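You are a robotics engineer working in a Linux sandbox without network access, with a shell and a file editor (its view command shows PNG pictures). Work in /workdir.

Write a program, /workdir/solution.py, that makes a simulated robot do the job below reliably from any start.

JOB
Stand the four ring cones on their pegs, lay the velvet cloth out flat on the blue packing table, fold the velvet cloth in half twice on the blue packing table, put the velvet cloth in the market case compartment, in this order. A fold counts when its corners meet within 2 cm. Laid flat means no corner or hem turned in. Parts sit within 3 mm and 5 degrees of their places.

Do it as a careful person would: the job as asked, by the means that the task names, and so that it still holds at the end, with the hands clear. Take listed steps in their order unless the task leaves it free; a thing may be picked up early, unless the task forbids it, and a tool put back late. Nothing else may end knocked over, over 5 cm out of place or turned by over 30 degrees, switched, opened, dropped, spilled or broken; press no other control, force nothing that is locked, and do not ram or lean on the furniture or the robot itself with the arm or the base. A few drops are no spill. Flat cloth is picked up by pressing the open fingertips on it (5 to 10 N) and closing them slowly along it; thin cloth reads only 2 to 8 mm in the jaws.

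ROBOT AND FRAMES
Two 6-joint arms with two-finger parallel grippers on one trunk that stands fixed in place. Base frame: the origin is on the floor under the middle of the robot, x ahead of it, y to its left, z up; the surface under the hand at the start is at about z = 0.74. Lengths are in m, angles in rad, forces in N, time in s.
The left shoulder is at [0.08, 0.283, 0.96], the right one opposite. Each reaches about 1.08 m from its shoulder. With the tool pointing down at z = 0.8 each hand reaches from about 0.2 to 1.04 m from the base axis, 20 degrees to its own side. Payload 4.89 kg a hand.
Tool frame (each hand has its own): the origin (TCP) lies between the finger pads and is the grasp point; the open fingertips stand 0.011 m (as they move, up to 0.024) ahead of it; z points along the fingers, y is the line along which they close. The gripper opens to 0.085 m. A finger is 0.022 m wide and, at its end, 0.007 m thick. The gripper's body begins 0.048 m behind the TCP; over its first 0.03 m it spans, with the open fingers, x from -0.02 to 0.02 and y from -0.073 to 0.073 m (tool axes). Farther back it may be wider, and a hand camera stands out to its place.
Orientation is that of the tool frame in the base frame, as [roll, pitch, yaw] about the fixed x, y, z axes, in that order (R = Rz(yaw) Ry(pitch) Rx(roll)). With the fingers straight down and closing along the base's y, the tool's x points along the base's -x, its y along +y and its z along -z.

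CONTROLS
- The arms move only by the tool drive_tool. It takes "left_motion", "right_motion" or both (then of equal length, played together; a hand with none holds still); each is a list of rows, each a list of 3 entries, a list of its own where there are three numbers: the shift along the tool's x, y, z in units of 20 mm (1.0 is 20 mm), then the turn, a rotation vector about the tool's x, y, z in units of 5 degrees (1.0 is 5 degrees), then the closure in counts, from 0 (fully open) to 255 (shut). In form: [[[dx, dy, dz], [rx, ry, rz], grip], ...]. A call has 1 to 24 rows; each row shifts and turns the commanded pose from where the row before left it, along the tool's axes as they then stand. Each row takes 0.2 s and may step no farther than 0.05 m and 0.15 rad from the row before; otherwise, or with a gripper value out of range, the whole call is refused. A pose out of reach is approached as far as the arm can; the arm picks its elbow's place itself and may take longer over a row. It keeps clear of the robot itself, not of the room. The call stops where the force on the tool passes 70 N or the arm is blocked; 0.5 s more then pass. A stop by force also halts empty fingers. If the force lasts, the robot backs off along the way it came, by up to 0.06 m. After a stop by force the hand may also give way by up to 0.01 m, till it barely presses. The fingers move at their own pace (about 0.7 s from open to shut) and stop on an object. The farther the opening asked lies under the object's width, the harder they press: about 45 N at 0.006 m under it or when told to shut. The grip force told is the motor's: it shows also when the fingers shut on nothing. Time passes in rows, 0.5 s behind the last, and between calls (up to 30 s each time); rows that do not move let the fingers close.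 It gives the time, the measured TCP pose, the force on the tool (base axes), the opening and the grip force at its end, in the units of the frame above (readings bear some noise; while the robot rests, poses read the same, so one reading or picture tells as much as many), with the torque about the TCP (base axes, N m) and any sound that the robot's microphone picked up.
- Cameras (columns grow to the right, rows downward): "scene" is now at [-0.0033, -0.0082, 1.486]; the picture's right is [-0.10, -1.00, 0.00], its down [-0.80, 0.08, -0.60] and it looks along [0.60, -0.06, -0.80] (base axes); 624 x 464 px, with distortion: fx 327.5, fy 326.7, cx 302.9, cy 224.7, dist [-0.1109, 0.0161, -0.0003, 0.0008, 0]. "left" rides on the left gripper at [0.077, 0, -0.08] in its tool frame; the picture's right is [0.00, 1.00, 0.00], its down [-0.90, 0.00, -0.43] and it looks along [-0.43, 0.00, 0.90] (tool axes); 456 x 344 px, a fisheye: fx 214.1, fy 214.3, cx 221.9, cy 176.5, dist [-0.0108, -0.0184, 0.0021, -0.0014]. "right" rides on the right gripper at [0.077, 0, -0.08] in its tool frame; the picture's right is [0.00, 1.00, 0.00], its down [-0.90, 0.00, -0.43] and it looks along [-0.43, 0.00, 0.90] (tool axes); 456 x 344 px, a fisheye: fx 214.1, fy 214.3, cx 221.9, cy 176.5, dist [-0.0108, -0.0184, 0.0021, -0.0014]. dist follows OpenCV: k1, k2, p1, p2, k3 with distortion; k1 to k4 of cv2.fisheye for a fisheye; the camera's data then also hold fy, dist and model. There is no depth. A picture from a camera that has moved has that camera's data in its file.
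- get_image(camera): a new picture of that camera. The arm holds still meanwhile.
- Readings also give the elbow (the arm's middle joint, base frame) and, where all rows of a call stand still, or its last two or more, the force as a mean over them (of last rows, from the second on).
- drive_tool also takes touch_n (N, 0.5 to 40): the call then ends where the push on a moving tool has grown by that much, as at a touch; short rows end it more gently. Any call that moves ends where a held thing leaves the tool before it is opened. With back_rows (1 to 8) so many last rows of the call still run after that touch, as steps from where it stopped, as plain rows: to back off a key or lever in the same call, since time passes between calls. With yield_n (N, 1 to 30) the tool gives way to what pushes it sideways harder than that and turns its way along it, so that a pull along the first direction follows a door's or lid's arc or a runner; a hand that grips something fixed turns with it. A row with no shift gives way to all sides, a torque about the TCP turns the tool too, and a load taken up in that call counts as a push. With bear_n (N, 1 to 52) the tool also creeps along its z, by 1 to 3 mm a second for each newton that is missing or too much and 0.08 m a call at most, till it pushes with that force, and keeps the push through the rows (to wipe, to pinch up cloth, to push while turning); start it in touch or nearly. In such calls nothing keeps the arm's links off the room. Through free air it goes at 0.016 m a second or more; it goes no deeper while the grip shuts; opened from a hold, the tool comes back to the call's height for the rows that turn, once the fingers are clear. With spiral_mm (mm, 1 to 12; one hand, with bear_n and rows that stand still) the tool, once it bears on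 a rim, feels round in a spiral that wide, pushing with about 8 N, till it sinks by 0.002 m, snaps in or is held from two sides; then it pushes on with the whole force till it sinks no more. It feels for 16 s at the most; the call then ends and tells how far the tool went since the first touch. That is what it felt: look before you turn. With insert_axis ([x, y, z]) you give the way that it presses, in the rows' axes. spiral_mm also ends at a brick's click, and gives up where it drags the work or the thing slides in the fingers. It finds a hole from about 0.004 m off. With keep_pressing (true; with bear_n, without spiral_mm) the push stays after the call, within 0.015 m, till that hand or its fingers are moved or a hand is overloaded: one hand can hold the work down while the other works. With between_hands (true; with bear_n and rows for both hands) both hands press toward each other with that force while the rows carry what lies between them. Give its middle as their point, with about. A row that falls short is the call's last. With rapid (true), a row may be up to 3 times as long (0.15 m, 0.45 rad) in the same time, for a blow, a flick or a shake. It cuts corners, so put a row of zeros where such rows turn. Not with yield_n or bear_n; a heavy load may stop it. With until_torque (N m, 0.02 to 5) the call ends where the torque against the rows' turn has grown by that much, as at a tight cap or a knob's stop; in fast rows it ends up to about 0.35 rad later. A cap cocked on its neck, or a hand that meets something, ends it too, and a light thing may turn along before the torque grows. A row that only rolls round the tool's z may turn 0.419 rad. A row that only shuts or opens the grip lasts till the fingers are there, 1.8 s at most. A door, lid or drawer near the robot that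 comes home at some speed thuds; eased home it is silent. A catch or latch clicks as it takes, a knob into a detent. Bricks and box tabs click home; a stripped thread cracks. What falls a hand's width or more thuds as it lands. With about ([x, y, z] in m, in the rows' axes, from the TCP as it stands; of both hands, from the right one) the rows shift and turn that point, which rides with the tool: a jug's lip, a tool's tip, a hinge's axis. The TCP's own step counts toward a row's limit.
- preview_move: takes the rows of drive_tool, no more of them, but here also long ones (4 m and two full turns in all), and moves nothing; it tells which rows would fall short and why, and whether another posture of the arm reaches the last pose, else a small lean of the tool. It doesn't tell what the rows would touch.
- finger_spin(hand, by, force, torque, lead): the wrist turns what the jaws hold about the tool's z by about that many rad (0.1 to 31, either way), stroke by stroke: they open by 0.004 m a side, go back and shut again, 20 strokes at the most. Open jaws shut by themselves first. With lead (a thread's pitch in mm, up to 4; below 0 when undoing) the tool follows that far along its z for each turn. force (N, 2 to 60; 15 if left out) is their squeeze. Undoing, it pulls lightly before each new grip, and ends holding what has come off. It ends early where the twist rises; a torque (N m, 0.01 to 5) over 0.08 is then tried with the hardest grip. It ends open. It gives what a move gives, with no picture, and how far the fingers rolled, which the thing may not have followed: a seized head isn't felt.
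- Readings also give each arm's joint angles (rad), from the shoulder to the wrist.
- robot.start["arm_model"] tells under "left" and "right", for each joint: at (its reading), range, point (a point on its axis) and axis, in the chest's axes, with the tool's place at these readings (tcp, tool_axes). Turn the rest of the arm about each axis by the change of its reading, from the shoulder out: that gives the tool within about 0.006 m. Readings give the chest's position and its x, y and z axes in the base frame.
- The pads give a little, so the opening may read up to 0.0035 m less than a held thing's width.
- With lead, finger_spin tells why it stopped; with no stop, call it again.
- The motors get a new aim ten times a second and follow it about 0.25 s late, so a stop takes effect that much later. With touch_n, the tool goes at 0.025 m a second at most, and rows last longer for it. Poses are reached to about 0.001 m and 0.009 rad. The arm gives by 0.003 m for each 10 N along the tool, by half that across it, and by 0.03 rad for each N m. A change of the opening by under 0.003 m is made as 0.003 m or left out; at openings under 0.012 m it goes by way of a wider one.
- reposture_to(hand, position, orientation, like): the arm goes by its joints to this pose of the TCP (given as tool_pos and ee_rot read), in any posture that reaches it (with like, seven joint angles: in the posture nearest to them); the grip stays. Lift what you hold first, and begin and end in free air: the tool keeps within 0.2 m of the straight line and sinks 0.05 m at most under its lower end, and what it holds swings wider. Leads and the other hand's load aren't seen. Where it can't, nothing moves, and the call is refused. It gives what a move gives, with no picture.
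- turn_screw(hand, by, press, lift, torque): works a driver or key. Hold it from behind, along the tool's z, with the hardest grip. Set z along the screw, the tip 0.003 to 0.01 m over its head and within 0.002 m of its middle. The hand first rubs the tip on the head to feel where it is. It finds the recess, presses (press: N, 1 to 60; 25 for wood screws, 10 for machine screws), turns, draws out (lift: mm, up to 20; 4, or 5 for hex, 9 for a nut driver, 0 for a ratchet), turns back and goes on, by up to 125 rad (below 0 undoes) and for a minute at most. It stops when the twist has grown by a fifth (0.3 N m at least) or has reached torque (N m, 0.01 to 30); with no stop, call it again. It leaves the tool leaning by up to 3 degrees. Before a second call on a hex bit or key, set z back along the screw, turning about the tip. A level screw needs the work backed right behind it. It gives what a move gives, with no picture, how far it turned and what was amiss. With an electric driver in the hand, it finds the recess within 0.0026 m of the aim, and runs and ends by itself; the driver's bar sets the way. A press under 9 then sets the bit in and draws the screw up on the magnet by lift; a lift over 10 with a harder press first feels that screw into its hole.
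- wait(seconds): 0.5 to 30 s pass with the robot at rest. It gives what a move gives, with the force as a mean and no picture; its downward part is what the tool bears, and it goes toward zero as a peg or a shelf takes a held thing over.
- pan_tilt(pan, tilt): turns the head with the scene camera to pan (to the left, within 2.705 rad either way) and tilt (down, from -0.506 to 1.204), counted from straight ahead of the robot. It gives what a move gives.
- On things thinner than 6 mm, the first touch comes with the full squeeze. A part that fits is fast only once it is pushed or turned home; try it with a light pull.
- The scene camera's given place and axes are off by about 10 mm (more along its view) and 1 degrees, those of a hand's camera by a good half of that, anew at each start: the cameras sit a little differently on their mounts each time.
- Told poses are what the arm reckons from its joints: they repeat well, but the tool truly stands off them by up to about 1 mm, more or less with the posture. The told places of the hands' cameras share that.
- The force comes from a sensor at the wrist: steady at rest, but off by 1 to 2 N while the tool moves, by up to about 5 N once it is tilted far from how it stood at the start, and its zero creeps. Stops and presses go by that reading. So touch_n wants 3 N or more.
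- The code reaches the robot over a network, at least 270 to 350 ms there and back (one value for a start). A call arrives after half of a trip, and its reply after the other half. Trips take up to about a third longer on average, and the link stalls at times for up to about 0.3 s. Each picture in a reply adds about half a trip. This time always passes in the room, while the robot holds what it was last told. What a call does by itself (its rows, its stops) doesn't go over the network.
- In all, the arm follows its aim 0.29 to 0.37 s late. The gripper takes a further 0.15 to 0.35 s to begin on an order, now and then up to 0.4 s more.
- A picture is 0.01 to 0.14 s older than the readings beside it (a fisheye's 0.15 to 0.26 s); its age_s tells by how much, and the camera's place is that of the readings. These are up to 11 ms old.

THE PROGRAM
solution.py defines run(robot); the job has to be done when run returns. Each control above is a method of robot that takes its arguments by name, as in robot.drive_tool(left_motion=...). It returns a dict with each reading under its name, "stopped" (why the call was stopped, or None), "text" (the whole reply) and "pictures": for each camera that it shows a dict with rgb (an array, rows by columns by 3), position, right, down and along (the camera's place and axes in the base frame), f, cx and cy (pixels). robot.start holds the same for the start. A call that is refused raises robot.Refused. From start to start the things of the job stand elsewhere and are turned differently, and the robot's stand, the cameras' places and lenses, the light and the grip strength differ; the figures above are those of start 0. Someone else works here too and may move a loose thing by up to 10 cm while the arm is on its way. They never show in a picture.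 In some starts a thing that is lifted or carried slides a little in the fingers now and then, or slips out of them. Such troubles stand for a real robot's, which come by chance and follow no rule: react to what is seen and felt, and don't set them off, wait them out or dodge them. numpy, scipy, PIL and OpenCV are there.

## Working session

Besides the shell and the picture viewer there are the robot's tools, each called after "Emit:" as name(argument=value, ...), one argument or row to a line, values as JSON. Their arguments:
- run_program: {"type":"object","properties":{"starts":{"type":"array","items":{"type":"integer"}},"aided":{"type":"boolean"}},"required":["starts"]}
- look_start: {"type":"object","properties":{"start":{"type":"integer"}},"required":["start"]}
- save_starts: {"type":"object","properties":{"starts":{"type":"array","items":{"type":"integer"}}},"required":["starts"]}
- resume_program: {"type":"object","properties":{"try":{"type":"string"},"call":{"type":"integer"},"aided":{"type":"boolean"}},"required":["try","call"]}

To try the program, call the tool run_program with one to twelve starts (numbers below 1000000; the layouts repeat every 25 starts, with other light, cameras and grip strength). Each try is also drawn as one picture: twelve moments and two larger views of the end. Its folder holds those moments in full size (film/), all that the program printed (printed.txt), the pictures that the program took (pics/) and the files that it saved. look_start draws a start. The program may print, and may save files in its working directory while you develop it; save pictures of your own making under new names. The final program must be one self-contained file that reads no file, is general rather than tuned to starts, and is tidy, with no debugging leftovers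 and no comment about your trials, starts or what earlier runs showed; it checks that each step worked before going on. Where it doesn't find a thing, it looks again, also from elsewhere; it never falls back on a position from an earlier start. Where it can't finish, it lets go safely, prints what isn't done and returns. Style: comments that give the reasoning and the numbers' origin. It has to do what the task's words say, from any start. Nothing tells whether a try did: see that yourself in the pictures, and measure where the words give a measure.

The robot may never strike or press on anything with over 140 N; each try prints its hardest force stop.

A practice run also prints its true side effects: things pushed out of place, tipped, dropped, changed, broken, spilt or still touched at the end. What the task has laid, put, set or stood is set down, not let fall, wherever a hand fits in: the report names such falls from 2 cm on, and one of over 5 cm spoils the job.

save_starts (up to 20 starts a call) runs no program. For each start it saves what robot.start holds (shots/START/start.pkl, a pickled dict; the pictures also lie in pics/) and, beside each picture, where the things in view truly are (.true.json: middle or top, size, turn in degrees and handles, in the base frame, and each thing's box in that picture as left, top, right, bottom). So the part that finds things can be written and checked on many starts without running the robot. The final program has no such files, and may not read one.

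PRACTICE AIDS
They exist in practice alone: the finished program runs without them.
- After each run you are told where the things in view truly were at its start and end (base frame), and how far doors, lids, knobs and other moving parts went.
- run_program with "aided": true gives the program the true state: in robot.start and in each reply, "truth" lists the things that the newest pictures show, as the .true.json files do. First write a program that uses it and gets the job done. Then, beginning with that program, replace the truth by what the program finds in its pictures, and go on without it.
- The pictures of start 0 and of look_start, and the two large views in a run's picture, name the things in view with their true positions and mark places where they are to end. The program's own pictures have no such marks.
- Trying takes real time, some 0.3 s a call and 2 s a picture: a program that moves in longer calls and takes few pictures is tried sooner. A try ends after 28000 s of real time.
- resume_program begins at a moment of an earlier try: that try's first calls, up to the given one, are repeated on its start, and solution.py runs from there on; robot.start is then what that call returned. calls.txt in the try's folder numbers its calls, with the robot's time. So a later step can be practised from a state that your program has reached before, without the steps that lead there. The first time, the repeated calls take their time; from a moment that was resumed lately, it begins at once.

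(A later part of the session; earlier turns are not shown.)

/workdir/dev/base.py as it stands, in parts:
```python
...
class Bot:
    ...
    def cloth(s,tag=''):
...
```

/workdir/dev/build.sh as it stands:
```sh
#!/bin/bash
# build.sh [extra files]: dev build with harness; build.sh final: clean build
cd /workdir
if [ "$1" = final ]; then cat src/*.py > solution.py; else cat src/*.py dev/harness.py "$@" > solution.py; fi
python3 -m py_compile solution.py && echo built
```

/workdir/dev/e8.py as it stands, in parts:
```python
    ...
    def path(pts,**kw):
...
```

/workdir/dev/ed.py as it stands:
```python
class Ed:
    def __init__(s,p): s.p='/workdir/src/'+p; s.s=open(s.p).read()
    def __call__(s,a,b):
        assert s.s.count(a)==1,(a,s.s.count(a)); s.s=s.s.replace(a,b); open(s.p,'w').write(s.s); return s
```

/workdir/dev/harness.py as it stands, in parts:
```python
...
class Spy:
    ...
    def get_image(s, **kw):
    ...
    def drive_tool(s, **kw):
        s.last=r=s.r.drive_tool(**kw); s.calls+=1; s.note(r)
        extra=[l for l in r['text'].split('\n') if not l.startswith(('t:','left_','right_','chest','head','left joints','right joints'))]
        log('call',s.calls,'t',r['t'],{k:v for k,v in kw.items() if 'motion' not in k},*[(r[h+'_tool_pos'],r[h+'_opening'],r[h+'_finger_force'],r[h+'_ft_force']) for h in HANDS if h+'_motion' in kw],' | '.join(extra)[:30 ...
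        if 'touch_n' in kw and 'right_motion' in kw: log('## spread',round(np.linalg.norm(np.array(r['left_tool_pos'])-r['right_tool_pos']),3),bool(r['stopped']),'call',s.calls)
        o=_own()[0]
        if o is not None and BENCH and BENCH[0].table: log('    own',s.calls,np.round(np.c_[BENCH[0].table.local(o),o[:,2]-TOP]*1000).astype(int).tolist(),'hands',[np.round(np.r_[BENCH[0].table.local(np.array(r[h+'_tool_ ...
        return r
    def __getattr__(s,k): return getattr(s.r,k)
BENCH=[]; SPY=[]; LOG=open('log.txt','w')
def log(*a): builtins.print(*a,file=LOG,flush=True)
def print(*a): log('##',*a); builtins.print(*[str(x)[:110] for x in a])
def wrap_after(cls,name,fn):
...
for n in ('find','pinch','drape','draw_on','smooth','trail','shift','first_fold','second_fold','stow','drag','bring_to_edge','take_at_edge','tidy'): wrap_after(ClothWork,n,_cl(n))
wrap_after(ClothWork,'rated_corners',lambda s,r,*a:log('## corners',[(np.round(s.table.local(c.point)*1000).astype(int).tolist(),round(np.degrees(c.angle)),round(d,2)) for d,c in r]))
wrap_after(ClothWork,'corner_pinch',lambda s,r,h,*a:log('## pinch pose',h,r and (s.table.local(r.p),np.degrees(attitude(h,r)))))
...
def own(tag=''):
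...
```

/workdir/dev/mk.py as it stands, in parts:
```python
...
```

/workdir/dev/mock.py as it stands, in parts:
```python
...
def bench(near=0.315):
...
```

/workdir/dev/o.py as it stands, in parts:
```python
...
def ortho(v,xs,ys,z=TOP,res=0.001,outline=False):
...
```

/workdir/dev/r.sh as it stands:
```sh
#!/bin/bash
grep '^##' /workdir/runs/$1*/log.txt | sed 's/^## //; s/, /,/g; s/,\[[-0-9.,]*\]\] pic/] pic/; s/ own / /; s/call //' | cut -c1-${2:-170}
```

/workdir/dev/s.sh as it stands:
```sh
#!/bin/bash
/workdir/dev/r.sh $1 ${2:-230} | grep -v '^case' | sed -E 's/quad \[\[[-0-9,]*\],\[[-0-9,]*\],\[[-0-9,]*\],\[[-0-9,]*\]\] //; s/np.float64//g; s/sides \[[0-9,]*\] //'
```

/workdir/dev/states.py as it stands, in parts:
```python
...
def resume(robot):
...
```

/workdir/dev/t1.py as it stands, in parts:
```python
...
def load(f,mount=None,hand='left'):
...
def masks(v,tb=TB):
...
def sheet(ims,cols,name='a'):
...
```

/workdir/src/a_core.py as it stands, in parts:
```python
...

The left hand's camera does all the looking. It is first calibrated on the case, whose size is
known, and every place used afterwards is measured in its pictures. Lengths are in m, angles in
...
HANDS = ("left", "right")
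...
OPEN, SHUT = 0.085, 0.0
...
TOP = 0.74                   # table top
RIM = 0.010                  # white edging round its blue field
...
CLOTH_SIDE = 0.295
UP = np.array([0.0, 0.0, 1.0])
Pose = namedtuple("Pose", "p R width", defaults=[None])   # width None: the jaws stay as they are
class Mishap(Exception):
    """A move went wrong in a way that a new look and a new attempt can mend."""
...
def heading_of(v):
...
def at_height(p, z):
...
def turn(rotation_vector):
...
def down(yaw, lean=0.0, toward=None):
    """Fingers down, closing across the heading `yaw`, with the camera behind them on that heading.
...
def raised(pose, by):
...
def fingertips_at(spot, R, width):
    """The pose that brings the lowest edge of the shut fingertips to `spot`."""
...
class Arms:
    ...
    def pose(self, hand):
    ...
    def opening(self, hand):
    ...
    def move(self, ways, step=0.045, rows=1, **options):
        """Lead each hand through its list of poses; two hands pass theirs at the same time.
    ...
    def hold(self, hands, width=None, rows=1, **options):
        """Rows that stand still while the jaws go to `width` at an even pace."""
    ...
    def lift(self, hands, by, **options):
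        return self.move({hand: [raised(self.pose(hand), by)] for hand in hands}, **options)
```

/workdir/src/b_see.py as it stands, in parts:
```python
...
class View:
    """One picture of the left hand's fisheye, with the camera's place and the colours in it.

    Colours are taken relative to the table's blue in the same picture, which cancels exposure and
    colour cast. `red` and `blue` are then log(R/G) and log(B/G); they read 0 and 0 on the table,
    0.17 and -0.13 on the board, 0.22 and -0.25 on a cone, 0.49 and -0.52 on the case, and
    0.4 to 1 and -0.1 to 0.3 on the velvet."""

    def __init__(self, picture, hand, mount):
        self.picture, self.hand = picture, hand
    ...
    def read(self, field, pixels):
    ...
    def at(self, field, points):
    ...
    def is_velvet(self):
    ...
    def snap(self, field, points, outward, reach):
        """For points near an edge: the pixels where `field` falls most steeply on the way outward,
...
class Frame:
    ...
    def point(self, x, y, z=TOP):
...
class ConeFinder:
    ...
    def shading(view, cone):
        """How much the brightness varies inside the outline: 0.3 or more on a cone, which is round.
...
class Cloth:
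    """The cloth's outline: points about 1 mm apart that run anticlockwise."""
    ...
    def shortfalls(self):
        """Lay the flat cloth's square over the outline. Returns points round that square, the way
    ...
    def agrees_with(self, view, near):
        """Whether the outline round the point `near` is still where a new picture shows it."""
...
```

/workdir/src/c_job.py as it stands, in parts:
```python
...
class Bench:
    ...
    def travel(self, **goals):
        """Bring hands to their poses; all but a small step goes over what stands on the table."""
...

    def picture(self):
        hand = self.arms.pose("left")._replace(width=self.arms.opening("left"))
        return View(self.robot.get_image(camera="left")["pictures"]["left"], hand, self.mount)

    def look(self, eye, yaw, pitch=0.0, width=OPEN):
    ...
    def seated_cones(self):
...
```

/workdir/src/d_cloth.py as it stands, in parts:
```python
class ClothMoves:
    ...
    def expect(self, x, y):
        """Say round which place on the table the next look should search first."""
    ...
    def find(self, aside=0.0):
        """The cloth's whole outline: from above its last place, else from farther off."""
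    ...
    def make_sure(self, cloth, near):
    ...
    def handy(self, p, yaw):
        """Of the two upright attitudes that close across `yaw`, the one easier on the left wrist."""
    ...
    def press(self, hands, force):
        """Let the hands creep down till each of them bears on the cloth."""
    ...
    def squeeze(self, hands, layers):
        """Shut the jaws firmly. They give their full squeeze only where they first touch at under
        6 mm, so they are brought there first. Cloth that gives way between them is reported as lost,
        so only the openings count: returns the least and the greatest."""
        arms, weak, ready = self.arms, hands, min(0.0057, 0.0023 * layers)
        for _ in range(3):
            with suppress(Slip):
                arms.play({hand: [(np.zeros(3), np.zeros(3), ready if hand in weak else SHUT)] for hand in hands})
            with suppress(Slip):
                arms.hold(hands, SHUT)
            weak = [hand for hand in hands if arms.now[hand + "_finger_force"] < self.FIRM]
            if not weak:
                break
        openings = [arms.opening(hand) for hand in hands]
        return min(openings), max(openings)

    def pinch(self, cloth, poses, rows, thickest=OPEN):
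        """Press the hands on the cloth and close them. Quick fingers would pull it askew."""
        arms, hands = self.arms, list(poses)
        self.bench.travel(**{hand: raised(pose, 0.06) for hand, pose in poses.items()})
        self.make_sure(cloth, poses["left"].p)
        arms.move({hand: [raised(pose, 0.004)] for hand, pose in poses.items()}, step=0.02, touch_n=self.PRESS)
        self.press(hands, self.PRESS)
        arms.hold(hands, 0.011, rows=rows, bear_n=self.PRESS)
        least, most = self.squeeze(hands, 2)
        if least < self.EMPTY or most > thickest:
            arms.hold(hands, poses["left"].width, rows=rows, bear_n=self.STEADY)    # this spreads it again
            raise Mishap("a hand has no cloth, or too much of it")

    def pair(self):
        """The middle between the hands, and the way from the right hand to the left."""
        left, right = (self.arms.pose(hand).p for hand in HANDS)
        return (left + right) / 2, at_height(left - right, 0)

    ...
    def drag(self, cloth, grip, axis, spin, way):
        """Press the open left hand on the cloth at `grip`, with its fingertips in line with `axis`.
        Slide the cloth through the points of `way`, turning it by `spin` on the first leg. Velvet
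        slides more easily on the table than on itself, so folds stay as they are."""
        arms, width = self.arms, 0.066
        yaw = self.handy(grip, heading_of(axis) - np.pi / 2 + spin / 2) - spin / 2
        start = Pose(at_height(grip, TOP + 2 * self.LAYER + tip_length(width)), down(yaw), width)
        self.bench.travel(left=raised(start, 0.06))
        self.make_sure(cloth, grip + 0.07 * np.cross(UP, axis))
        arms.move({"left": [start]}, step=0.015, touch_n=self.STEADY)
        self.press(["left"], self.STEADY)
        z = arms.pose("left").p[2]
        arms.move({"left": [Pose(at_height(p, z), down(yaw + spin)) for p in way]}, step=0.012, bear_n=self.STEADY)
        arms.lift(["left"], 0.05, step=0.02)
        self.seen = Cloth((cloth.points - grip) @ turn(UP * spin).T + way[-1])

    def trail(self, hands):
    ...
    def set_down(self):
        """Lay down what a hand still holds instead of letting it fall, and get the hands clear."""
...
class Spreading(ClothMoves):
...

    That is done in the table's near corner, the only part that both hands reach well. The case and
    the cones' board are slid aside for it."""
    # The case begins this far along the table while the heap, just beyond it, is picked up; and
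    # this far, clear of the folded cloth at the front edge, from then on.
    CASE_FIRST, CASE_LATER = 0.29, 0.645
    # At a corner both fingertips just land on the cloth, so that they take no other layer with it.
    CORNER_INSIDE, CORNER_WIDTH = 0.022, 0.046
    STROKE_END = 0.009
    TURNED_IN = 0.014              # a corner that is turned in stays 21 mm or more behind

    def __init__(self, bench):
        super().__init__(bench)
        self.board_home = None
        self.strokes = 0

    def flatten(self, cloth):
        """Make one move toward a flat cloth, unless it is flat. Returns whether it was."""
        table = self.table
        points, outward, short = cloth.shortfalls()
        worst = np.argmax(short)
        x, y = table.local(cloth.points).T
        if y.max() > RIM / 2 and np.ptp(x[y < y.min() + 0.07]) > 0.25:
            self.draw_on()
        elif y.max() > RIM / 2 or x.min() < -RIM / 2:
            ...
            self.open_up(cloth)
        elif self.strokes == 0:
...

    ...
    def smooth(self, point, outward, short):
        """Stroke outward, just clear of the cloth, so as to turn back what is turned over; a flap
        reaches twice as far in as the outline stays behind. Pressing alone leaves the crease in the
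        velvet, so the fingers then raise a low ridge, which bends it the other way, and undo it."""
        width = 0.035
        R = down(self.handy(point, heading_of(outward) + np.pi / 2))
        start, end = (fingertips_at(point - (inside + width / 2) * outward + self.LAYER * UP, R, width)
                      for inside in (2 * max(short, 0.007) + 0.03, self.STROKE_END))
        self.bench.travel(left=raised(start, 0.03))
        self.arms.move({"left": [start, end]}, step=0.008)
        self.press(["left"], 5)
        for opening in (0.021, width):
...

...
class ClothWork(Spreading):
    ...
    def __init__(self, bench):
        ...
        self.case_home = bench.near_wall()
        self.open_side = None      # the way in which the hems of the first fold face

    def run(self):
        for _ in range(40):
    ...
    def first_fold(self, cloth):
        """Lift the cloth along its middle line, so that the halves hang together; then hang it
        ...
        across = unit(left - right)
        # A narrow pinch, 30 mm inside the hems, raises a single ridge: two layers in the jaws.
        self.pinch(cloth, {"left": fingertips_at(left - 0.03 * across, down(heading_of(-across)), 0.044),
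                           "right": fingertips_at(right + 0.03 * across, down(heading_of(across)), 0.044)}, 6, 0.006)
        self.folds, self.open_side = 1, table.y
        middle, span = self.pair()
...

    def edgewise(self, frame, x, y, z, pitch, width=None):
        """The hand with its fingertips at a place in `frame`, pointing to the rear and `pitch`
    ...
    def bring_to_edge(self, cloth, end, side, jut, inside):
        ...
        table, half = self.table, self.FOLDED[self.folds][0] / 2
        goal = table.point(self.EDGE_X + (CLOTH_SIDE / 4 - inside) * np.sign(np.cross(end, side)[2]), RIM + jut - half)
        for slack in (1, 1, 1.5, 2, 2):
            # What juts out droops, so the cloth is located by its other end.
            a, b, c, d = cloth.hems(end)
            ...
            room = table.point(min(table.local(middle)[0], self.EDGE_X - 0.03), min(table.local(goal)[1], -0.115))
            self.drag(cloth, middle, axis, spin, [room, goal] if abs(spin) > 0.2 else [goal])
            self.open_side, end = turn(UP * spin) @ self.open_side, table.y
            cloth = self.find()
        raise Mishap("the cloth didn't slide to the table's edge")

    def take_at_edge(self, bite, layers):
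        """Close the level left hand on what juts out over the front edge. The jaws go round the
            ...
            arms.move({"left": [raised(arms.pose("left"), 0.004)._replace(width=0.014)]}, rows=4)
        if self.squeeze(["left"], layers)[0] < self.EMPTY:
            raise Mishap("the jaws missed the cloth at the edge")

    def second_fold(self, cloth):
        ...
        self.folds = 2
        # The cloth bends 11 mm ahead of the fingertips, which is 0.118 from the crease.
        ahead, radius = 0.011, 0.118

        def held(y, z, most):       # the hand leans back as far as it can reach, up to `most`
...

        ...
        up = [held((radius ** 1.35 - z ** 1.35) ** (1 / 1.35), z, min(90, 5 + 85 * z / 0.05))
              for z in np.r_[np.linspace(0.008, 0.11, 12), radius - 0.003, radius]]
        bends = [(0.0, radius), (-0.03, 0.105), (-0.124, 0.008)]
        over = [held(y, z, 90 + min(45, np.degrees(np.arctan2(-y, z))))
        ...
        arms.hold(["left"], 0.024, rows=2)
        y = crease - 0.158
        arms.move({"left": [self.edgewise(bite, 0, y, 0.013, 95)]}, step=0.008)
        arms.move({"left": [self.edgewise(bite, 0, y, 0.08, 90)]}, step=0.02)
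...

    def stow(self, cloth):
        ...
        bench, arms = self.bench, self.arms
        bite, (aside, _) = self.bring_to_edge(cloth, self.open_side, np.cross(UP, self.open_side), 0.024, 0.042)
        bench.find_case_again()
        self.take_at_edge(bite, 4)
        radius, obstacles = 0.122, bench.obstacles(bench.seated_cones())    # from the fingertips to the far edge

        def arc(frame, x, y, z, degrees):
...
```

```bash
cd /workdir && python3 - <<'P'
import sys; sys.path.insert(0,'dev')
from ed import Ed
Ed('a_core.py')('''        return self.move({hand: [raised(self.pose(hand), by)] for hand in hands}, **options)
''','''        """Draw empty hands up. What they have slid along may be reported as lost on the way."""
        ways = {hand: [raised(self.pose(hand), by)] for hand in hands}
        for _ in range(3):
            with suppress(Slip):
                return self.move(ways, **options)
''')
e=Ed('d_cloth.py')
e('''slides more easily on the table than on itself, so folds stay as they are."""''','''slides more easily on the table than on itself, so folds stay as they are. Returns the turn."""''')
e('''        arms.move({"left": [Pose(at_height(p, z), down(yaw + spin)) for p in way]}, step=0.012, bear_n=self.STEADY)
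        arms.lift(["left"], 0.05, step=0.02)
        self.seen = Cloth((cloth.points - grip) @ turn(UP * spin).T + way[-1])
''','''        with suppress(Slip):
            arms.move({"left": [Pose(at_height(p, z), down(yaw + spin)) for p in way]}, step=0.012, bear_n=self.STEADY)
        here = arms.pose("left")
        arms.lift(["left"], 0.05, step=0.02)
        turned = turn(UP * (heading_of(-here.R[:, 0]) - yaw))
        self.seen = Cloth((cloth.points - grip) @ turned.T + at_height(here.p, grip[2]))
        return turned
''')
e('''            self.drag(cloth, middle, axis, spin, [room, goal] if abs(spin) > 0.2 else [goal])
            self.open_side, end = turn(UP * spin) @ self.open_side, table.y
''','''            turned = self.drag(cloth, middle, axis, spin, [room, goal] if abs(spin) > 0.2 else [goal])
            self.open_side, end = turned @ self.open_side, turned @ axis
''')
e('''        points, outward, short = cloth.shortfalls()
        worst = np.argmax(short)
''','''        points, outward, short = cloth.shortfalls()
        if self.strokes and short.max() < self.TURNED_IN:      # a corner that stands up shows from its own side
            points, outward, short = self.find(aside=0.22).shortfalls()
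        worst = np.argmax(short)
''')
e('''        """Stroke outward, just clear of the cloth, so as to turn back what is turned over; a flap
        reaches twice as far in as the outline stays behind. Pressing alone leaves the crease in the
        velvet, so the fingers then raise a low ridge, which bends it the other way, and undo it."""
        width = 0.035
        R = down(self.handy(point, heading_of(outward) + np.pi / 2))
        start, end = (fingertips_at(point - (inside + width / 2) * outward + self.LAYER * UP, R, width)
                      for inside in (2 * max(short, 0.007) + 0.03, self.STROKE_END))
        self.bench.travel(left=raised(start, 0.03))
        self.arms.move({"left": [start, end]}, step=0.008)
''','''        """Stroke outward so as to turn back what is turned in. The finger gets under the flap, which
        reaches twice as far in as its crease, and rises with it: a push at the flap's root would only
        slide the whole cloth. Pressing alone leaves the crease in the velvet, so the fingers then
        raise a low ridge, which bends it the other way, and undo it."""
        width, crease = 0.035, max(short, 0.021)
        R = down(self.handy(point, heading_of(outward) + np.pi / 2))
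        way = [fingertips_at(point - (inside + width / 2) * outward + z * UP, R, width)
               for inside, z in ((2 * crease + 0.02, self.LAYER), (crease + 0.02, self.LAYER), (crease + 0.01, 0.011),
                                 (0.009, 0.011))]
        self.bench.travel(left=raised(way[0], 0.03))
        self.arms.move({"left": way}, step=0.008)
''')
e('''    STROKE_END = 0.009
''','')
e('''    def pinch(self, cloth, poses, rows, thickest=OPEN):
        """Press the hands on the cloth and close them. Quick fingers would pull it askew."""''','''    def pinch(self, cloth, poses, rows, is_neat=lambda thickness: True):
        """Press the hands on the cloth and close them. Quick fingers would pull it askew."""''')
e('''        if least < self.EMPTY or most > thickest:
''','''        if least < self.EMPTY or not is_neat(most):
''')
e('''        # A narrow pinch, 30 mm inside the hems, raises a single ridge: two layers in the jaws.
        self.pinch(cloth, {"left": fingertips_at(left - 0.03 * across, down(heading_of(-across)), 0.044),
                           "right": fingertips_at(right + 0.03 * across, down(heading_of(across)), 0.044)}, 6, 0.006)
''','''
        def is_neat(thickness):
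            """A single ridge puts two layers in the jaws, and draws each half in by 17 mm."""
            ahead, view = np.cross(UP, across), self.bench.picture()
            drawn = Cloth(cloth.points - 0.017 * np.sign((cloth.points - left) @ ahead)[:, None] * ahead)
            return thickness < 0.006 and all(drawn.agrees_with(view, p + 0.28 * (q - p)) for p, q in ((a, b), (b, a), (c, d), (d, c)))

        self.pinch(cloth, {"left": fingertips_at(left - 0.03 * across, down(heading_of(-across)), 0.044),
                           "right": fingertips_at(right + 0.03 * across, down(heading_of(across)), 0.044)}, 6, is_neat)
''')
P
python3 dev/mk.py 053_start17:191; cat > dev/x14.py <<'E'
def dev_run(robot):
    tag,b,A,w=resume(robot); T=b.table
    snap('left','right'); own('pinched')
    A.hold(HANDS,0.044,rows=6,bear_n=4); own('spread'); w.expect(0.17,-0.15); w.strokes=1
    w.set_down()
    for _ in range(6):
        c=w.find()
        if w.flatten(c): break
    w.first_fold(c); w.find()
E
dev/build.sh dev/states.py dev/x14.py
```

```text
053_start17:191 458.9
built
```

Emit:
resume_program(
  try="053_start17",
  call=191,
  aided=true,
)

```text
start 17: the program ran to its end; ended at 674 s after 85 calls; force stops 0; side effects: none; picture: runs/054_start17/film.png
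truly, at the start (base frame, m): market case middle [0.627, 0.116, 0.756], turned -134.0 degrees; ring cone middle [0.833, 0.08, 0.786], turned 132.0 degrees; ring cone middle [0.785, 0.037, 0.786], turned 132.0 degrees; ring cone middle [0.737, -0.006, 0.786], turned 132.0 degrees; ring cone middle [0.689, -0.048, 0.786], turned 132.0 degrees; velvet cloth middle [0.949, 0.301, 0.755], its own corners [[0.97, 0.364, 0.741], [0.883, 0.323, 0.741], [0.879, 0.163, 0.741], [1.029, 0.34, 0.741]], 35% lying open; blue packing table top [0.902, 0.23, 0.74], turned 135.0 degrees; market case compartment top [0.6, 0.088, 0.746], turned -134.0 degrees; grey cone board middle [0.761, 0.016, 0.743], turned -138.0 degrees
truly, at the end (base frame, m): market case middle [0.912, 0.416, 0.756], turned -132.0 degrees; ring cone middle [0.92, 0.541, 0.786], turned 174.0 degrees; ring cone middle [0.958, 0.506, 0.786], turned -137.0 degrees; ring cone middle [0.997, 0.471, 0.786], turned -137.0 degrees; ring cone middle [1.036, 0.436, 0.786], turned 142.0 degrees; velvet cloth middle [0.461, -0.013, 0.742], its own corners [[0.516, 0.139, 0.741], [0.31, -0.071, 0.742], [0.309, -0.073, 0.743], [0.514, 0.138, 0.748]], 51% lying open; blue packing table top [0.902, 0.23, 0.74], turned 135.0 degrees; market case compartment top [0.886, 0.387, 0.746], turned -132.0 degrees
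```

```bash
cd /workdir; dev/s.sh 054 200; ls runs/054*/p*.pkl | wc -l
```

```text
resumed 053_start17:191 458.9 458.9
pinched 2 [[334,-259,1],[39,-283,1],[27,-21,1],[316,-32,19]] top 0.763 hands [[289.8,-146.1,26.1,2.5]] pic 2
spread 3 [[336,-264,1],[43,-298,1],[32,-6,1],[314,-18,19]] top 0.759 hands [[289.9,-146.2,23.6,44.0]] pic 2
find 13 [[335,-266,1],[42,-297,1],[32,-6,1],[314,-15,19]] open 0.94 top 0.759 miss 0.024 area 0.0802 pic 4 box [291.0,302.0]
smooth 20 [[335,-266,1],[44,-300,1],[31,-7,1],[314,-15,19]] open 0.94 top 0.759 
find 23 [[335,-266,1],[44,-300,1],[31,-7,1],[314,-15,19]] open 0.94 top 0.759 miss 0.029 area 0.0807 pic 5 box [293.0,298.0]
smooth 30 [[337,-275,1],[44,-292,1],[37,2,1],[324,-3,19]] open 0.98 top 0.759 
find 32 [[337,-275,1],[44,-292,1],[37,2,1],[324,-3,19]] open 0.98 top 0.759 miss 0.014 area 0.0840 pic 6 box [295.0,297.0]
find 34 [[337,-275,1],[44,-292,1],[37,2,1],[324,-3,19]] open 0.98 top 0.759 miss 0.021 area 0.0836 pic 7 box [296.0,299.0]
board (array([ 0.4602,-0.3175]),(43.21583723966103)) [(array([ 0.4592,-0.3162]),43.0)] pic 9
find 40 [[337,-275,1],[44,-292,1],[37,2,1],[324,-3,19]] open 0.98 top 0.759 miss 0.016 area 0.0841 pic 10 box [298.0,299.0]
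draw_on 49 [[306,-322,1],[14,-319,1],[22,-24,1],[306,-38,20]] open 0.98 top 0.76 
find 52 [[306,-322,1],[14,-319,1],[22,-24,1],[306,-38,20]] open 0.98 top 0.76 miss 0.011 area 0.0852 pic 12 box [295.0,298.0]
find 54 [[306,-322,1],[14,-319,1],[22,-24,1],[306,-38,20]] open 0.98 top 0.76 miss 0.018 area 0.0852 pic 13 box [298.0,299.0]
smooth 61 [[310,-320,1],[17,-313,1],[25,-23,1],[316,-32,6]] open 1.0 top 0.748 
find 63 [[310,-320,1],[17,-313,1],[25,-23,1],[316,-32,6]] open 1.0 top 0.748 miss 0.010 area 0.0856 pic 14 box [297.0,298.0]
find 65 [[310,-320,1],[17,-313,1],[25,-23,1],[316,-32,6]] open 1.0 top 0.748 miss 0.009 area 0.0856 pic 15 box [297.0,300.0]
spread 0.234 False 69
pinch 76 [[314,-299,1],[20,-299,1],[25,-36,1],[318,-47,7]] open 0.89 top 0.756 o2.5 g27 o2.0 g27
first_fold 82 [[314,-50,1],[19,-50,2],[17,-51,3],[311,-49,8]] open 0.51 top 0.749 GAPS [2.0,7.0]
find 85 [[314,-50,1],[19,-50,2],[17,-51,3],[311,-49,8]] open 0.51 top 0.749 miss 0.148 area 0.0436 pic 18 box [153.0,298.0]
real 439 t 673.2
19
```

```bash
cd /workdir && python3 - <<'P'
import sys; sys.path.insert(0,'dev')
from o import *
d='runs/054_start17/'
ims=[]
for n in (0,17):
    v=load(d+'p%02d.pkl'%n); ims.append((255*(v.picture['rgb'][...,::-1]/255.)**0.7).astype(np.uint8))
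    ims.append(ortho(v,(-0.03,0.37),(-0.34,0.02),TOP+0.003,0.001))
for n in (4,5): ims.append(ortho(load(d+'p%02d.pkl'%n),(-0.03,0.37),(-0.34,0.02),TOP+0.003,0.001))
sheet(ims,3)
P
```

```text
(no output)
```

View /workdir/view/a.png

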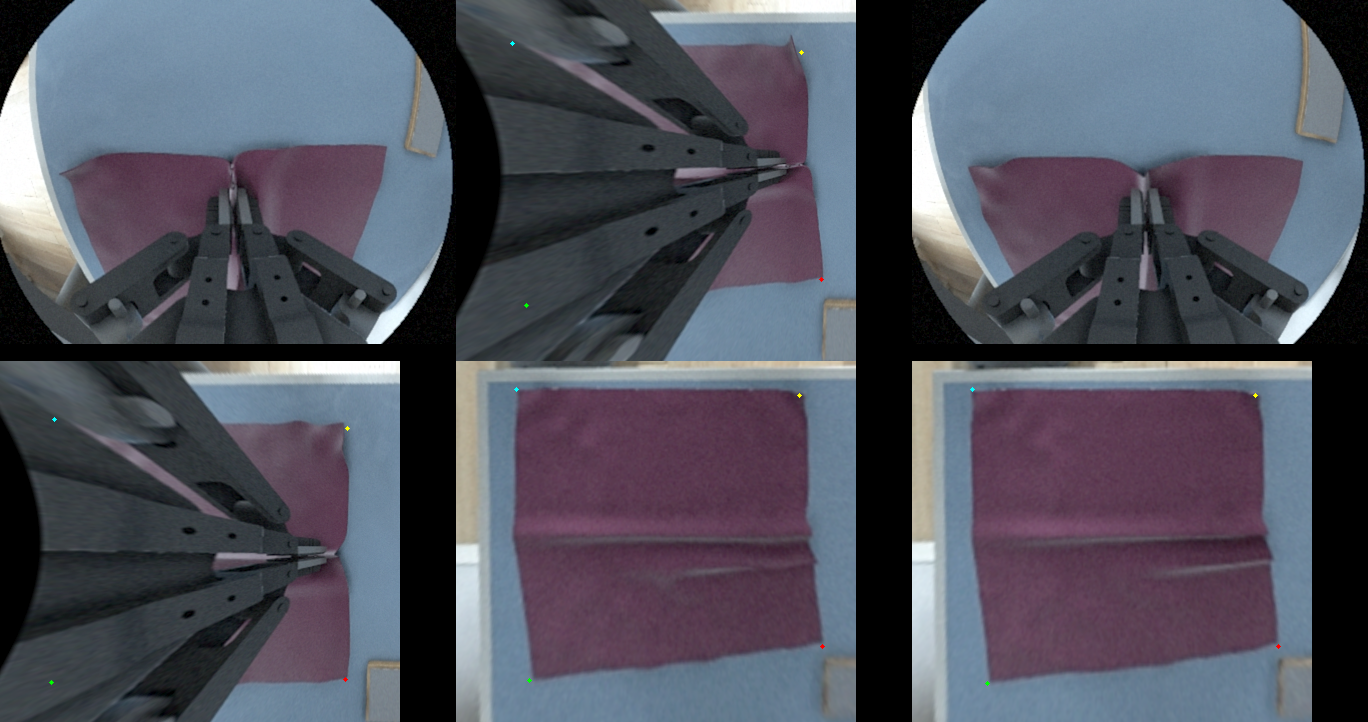

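```bash
cd /workdir
python3 - <<'P'
import sys; sys.path.insert(0,'dev')
from ed import Ed
Ed('c_job.py')('''    def picture(self):
        hand = self.arms.pose("left")._replace(width=self.arms.opening("left"))
        return View(self.robot.get_image(camera="left")["pictures"]["left"], hand, self.mount)
''','''    def picture(self, hand="left"):
        pose = self.arms.pose(hand)._replace(width=self.arms.opening(hand))
        return View(self.robot.get_image(camera=hand)["pictures"][hand], pose, self.mount * (hand == "left"))
''')
Ed('a_core.py')("The left hand's camera does all the looking.","The left hand's camera does nearly all the looking.")
Ed('b_see.py')("One picture of the left hand's fisheye","One picture of a hand's fisheye")
e=Ed('d_cloth.py')
s=e.s
a=s.index("    def pinch(self"); b=s.index("    def pair(self")
e(s[a:b],'''    def reach_of_cloth(self):
        """How far the cloth reaches on either side of each hand, along the line of its jaws."""
        steps, reaches = np.arange(0.07, 0.18, 0.001), []
        for hand in HANDS:
            view, pose = self.bench.picture(hand), self.arms.pose(hand)
            lines = at_height(pose.p, TOP) + np.array([steps, -steps])[..., None] * pose.R[:, 1]
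            reaches += list(steps[0] + 0.001 * view.at(view.is_velvet(), lines).sum(1))
        return np.array(reaches)

    def pinch(self, cloth, poses, rows, one_ridge=False):
        """Press the hands on the cloth and close them. Quick fingers would pull it askew."""
        arms, hands = self.arms, list(poses)
        self.bench.travel(**{hand: raised(pose, 0.06) for hand, pose in poses.items()})
        self.make_sure(cloth, poses["left"].p)
        arms.move({hand: [raised(pose, 0.004)] for hand, pose in poses.items()}, step=0.02, touch_n=self.PRESS)
        self.press(hands, self.PRESS)
        before = self.reach_of_cloth() if one_ridge else None
        arms.hold(hands, 0.011, rows=rows, bear_n=self.PRESS)
        least, most = self.squeeze(hands, 2)
        # One ridge puts two layers in the jaws and draws each side in by 17 mm; a pleat adds 20.
        if least < self.EMPTY or one_ridge and (most > 0.006 or np.max(before - self.reach_of_cloth()) > 0.028):
            arms.hold(hands, poses["left"].width, rows=rows, bear_n=self.STEADY)    # this spreads it again
            raise Mishap("a hand has no cloth, or too much of it")

''')
s=e.s
a=s.index("\n        def is_neat("); b=s.index("        self.folds, self.open_side = 1")
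e(s[a:b],'''        # A narrow pinch, 30 mm inside the hems, raises a single ridge.
        self.pinch(cloth, {"left": fingertips_at(left - 0.03 * across, down(heading_of(-across)), 0.044),
                           "right": fingertips_at(right + 0.03 * across, down(heading_of(across)), 0.044)}, 6, True)
''')
e('''        if self.squeeze(["left"], layers)[0] < self.EMPTY:
            raise Mishap("the jaws missed the cloth at the edge")
''','''        # Two layers read 2.3 mm or more and four 3.5; with one layer fewer it is 1.5 and 3.2.
        if self.squeeze(["left"], layers)[0] < ({2: 0.0019, 4: 0.0033}[layers] if self.misses < 2 else self.EMPTY):
            self.misses += 1
            arms.hold(["left"], width, rows=3)
            arms.move({"left": [self.edgewise(bite, 0, 0.04, z, 5), self.edgewise(bite, 0, 0.02, 0.1, 70)]}, step=0.02)
            raise Mishap("the jaws missed a layer at the edge")
        self.misses = 0
''')
e('''        self.open_side = None      # the way in which the hems of the first fold face
''','''        self.open_side = None      # the way in which the hems of the first fold face
        self.misses = 0            # grips in a row at the edge that have left out a layer
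''')
e('''        goal = table.point(self.EDGE_X + (CLOTH_SIDE / 4 - inside) * np.sign(np.cross(end, side)[2]), RIM + jut - half)
''','''        goal = table.point(self.EDGE_X + (CLOTH_SIDE / 4 - inside) * np.sign(np.cross(end, side)[2]),
                           RIM + jut + 0.006 * min(self.misses, 2) - half)
''')
e('''        # The cloth bends 11 mm ahead of the fingertips, which is 0.118 from the crease.
        ahead, radius = 0.011, 0.118
''','''        ahead = 0.011              # the cloth bends this far ahead of the fingertips
        radius = -crease - ahead
''')
e('''np.linspace(0.008, 0.11, 12)''','''np.linspace(0.008, radius - 0.008, 12)''')
e('''bends = [(0.0, radius), (-0.03, 0.105), (-0.124, 0.008)]''','''bends = [(0.0, radius), (-0.03, radius - 0.013), (-radius - 0.006, 0.008)]''')
e('''        y = crease - 0.158
''','''        y = crease - radius - 0.04
''')
e('''bite, (aside, _) = self''','''bite, (aside, middle) = self''')
e('''        radius, obstacles = 0.122, bench.obstacles(bench.seated_cones())    # from the fingertips to the far edge
''','''        radius = 0.067 - middle    # from the fingertips to where the far edge rolls
        obstacles = bench.obstacles(bench.seated_cones())
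''')
h=open('dev/harness.py').read()
h=h.replace("wrap_after(ClothWork,'rated_corners'","wrap_after(ClothWork,'reach_of_cloth',lambda s,r:log('## reach',np.round(r*1000)))\nwrap_after(ClothWork,'bring_to_edge',lambda s,r,*a:log('## middle',np.round(r[1]*1000,1)))\nwrap_after(ClothWork,'rated_corners'")
h=h.replace("        s.last=r=s.r.drive_tool(**kw);","        if s.last['t']-s.start['t']>LIMIT: raise SystemError('dev time cap')\n        s.last=r=s.r.drive_tool(**kw);").replace("BENCH=[];","LIMIT=1100; BENCH=[];")
open('dev/harness.py','w').write(h)
P
python3 - <<'P'
import sys; sys.path.insert(0,'dev')
from t1 import *
d='runs/054_start17/'
for n,h in ((0,'left'),(1,'right'),(17,'left')):
    v=load(d+'p%02d.pkl'%n,None if h=='left' else np.zeros(6),h); pose=v.hand; steps=np.arange(0.07,0.18,0.001)
    lines=at_height(pose.p,TOP)+np.array([steps,-steps])[...,None]*pose.R[:,1]
    print(h,steps[0]+0.001*v.at(v.is_velvet(),lines).sum(1),v.at(v.open,lines).min(1))
    if h=='right': sheet([v.picture['rgb'][...,::-1],masks(v)],2)
P
```

```text
left [0.1206 0.1237] [1. 1.]
right [0.1355 0.133 ] [1. 1.]
left [0.1323 0.1335] [1. 1.]
```

View /workdir/view/a.png

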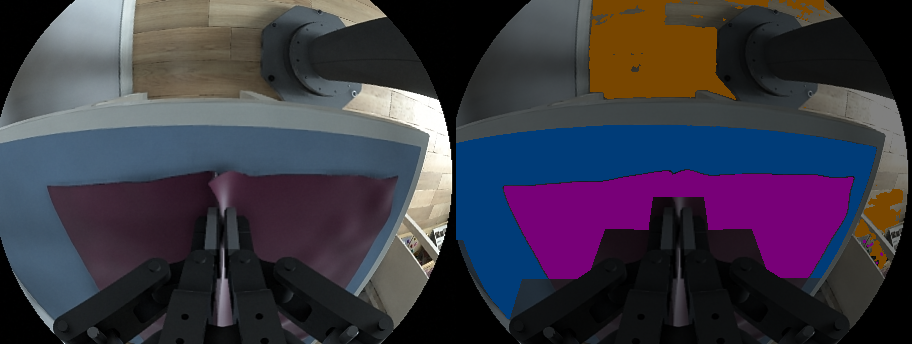

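```bash
cd /workdir && sed -i 's/a pleat adds 20\./a pleat adds 10 or more./; s/self.reach_of_cloth()) > 0.028/self.reach_of_cloth()) > 0.024/' src/d_cloth.py && dev/build.sh && cat > dev/sum.sh <<'E'
#!/bin/bash
cd /workdir; for d in runs/$1_start*; do echo "${d##*start}: $(grep -E '^## (first_fold|second_fold|stow|take_at|cloth, try|cones, try|Stopped|CRASH|real)' $d/log.txt | sed -E 's/^## take_at_edge.* (o[0-9.]+ g[0-9]+) o.*/\1/; s/^## (...)[a-z_]* call ([0-9]+).*top ([0-9.]+) /\1@\2 /; s/GAP3d //; s/level /l/; s/GAPS //; s/\.0//g; s/## c(loth|ones), trying again:/!/; s/## //' | cut -c1-48 | tr '\n' '|')"; done
E
chmod +x dev/sum.sh
```

```text
built
```

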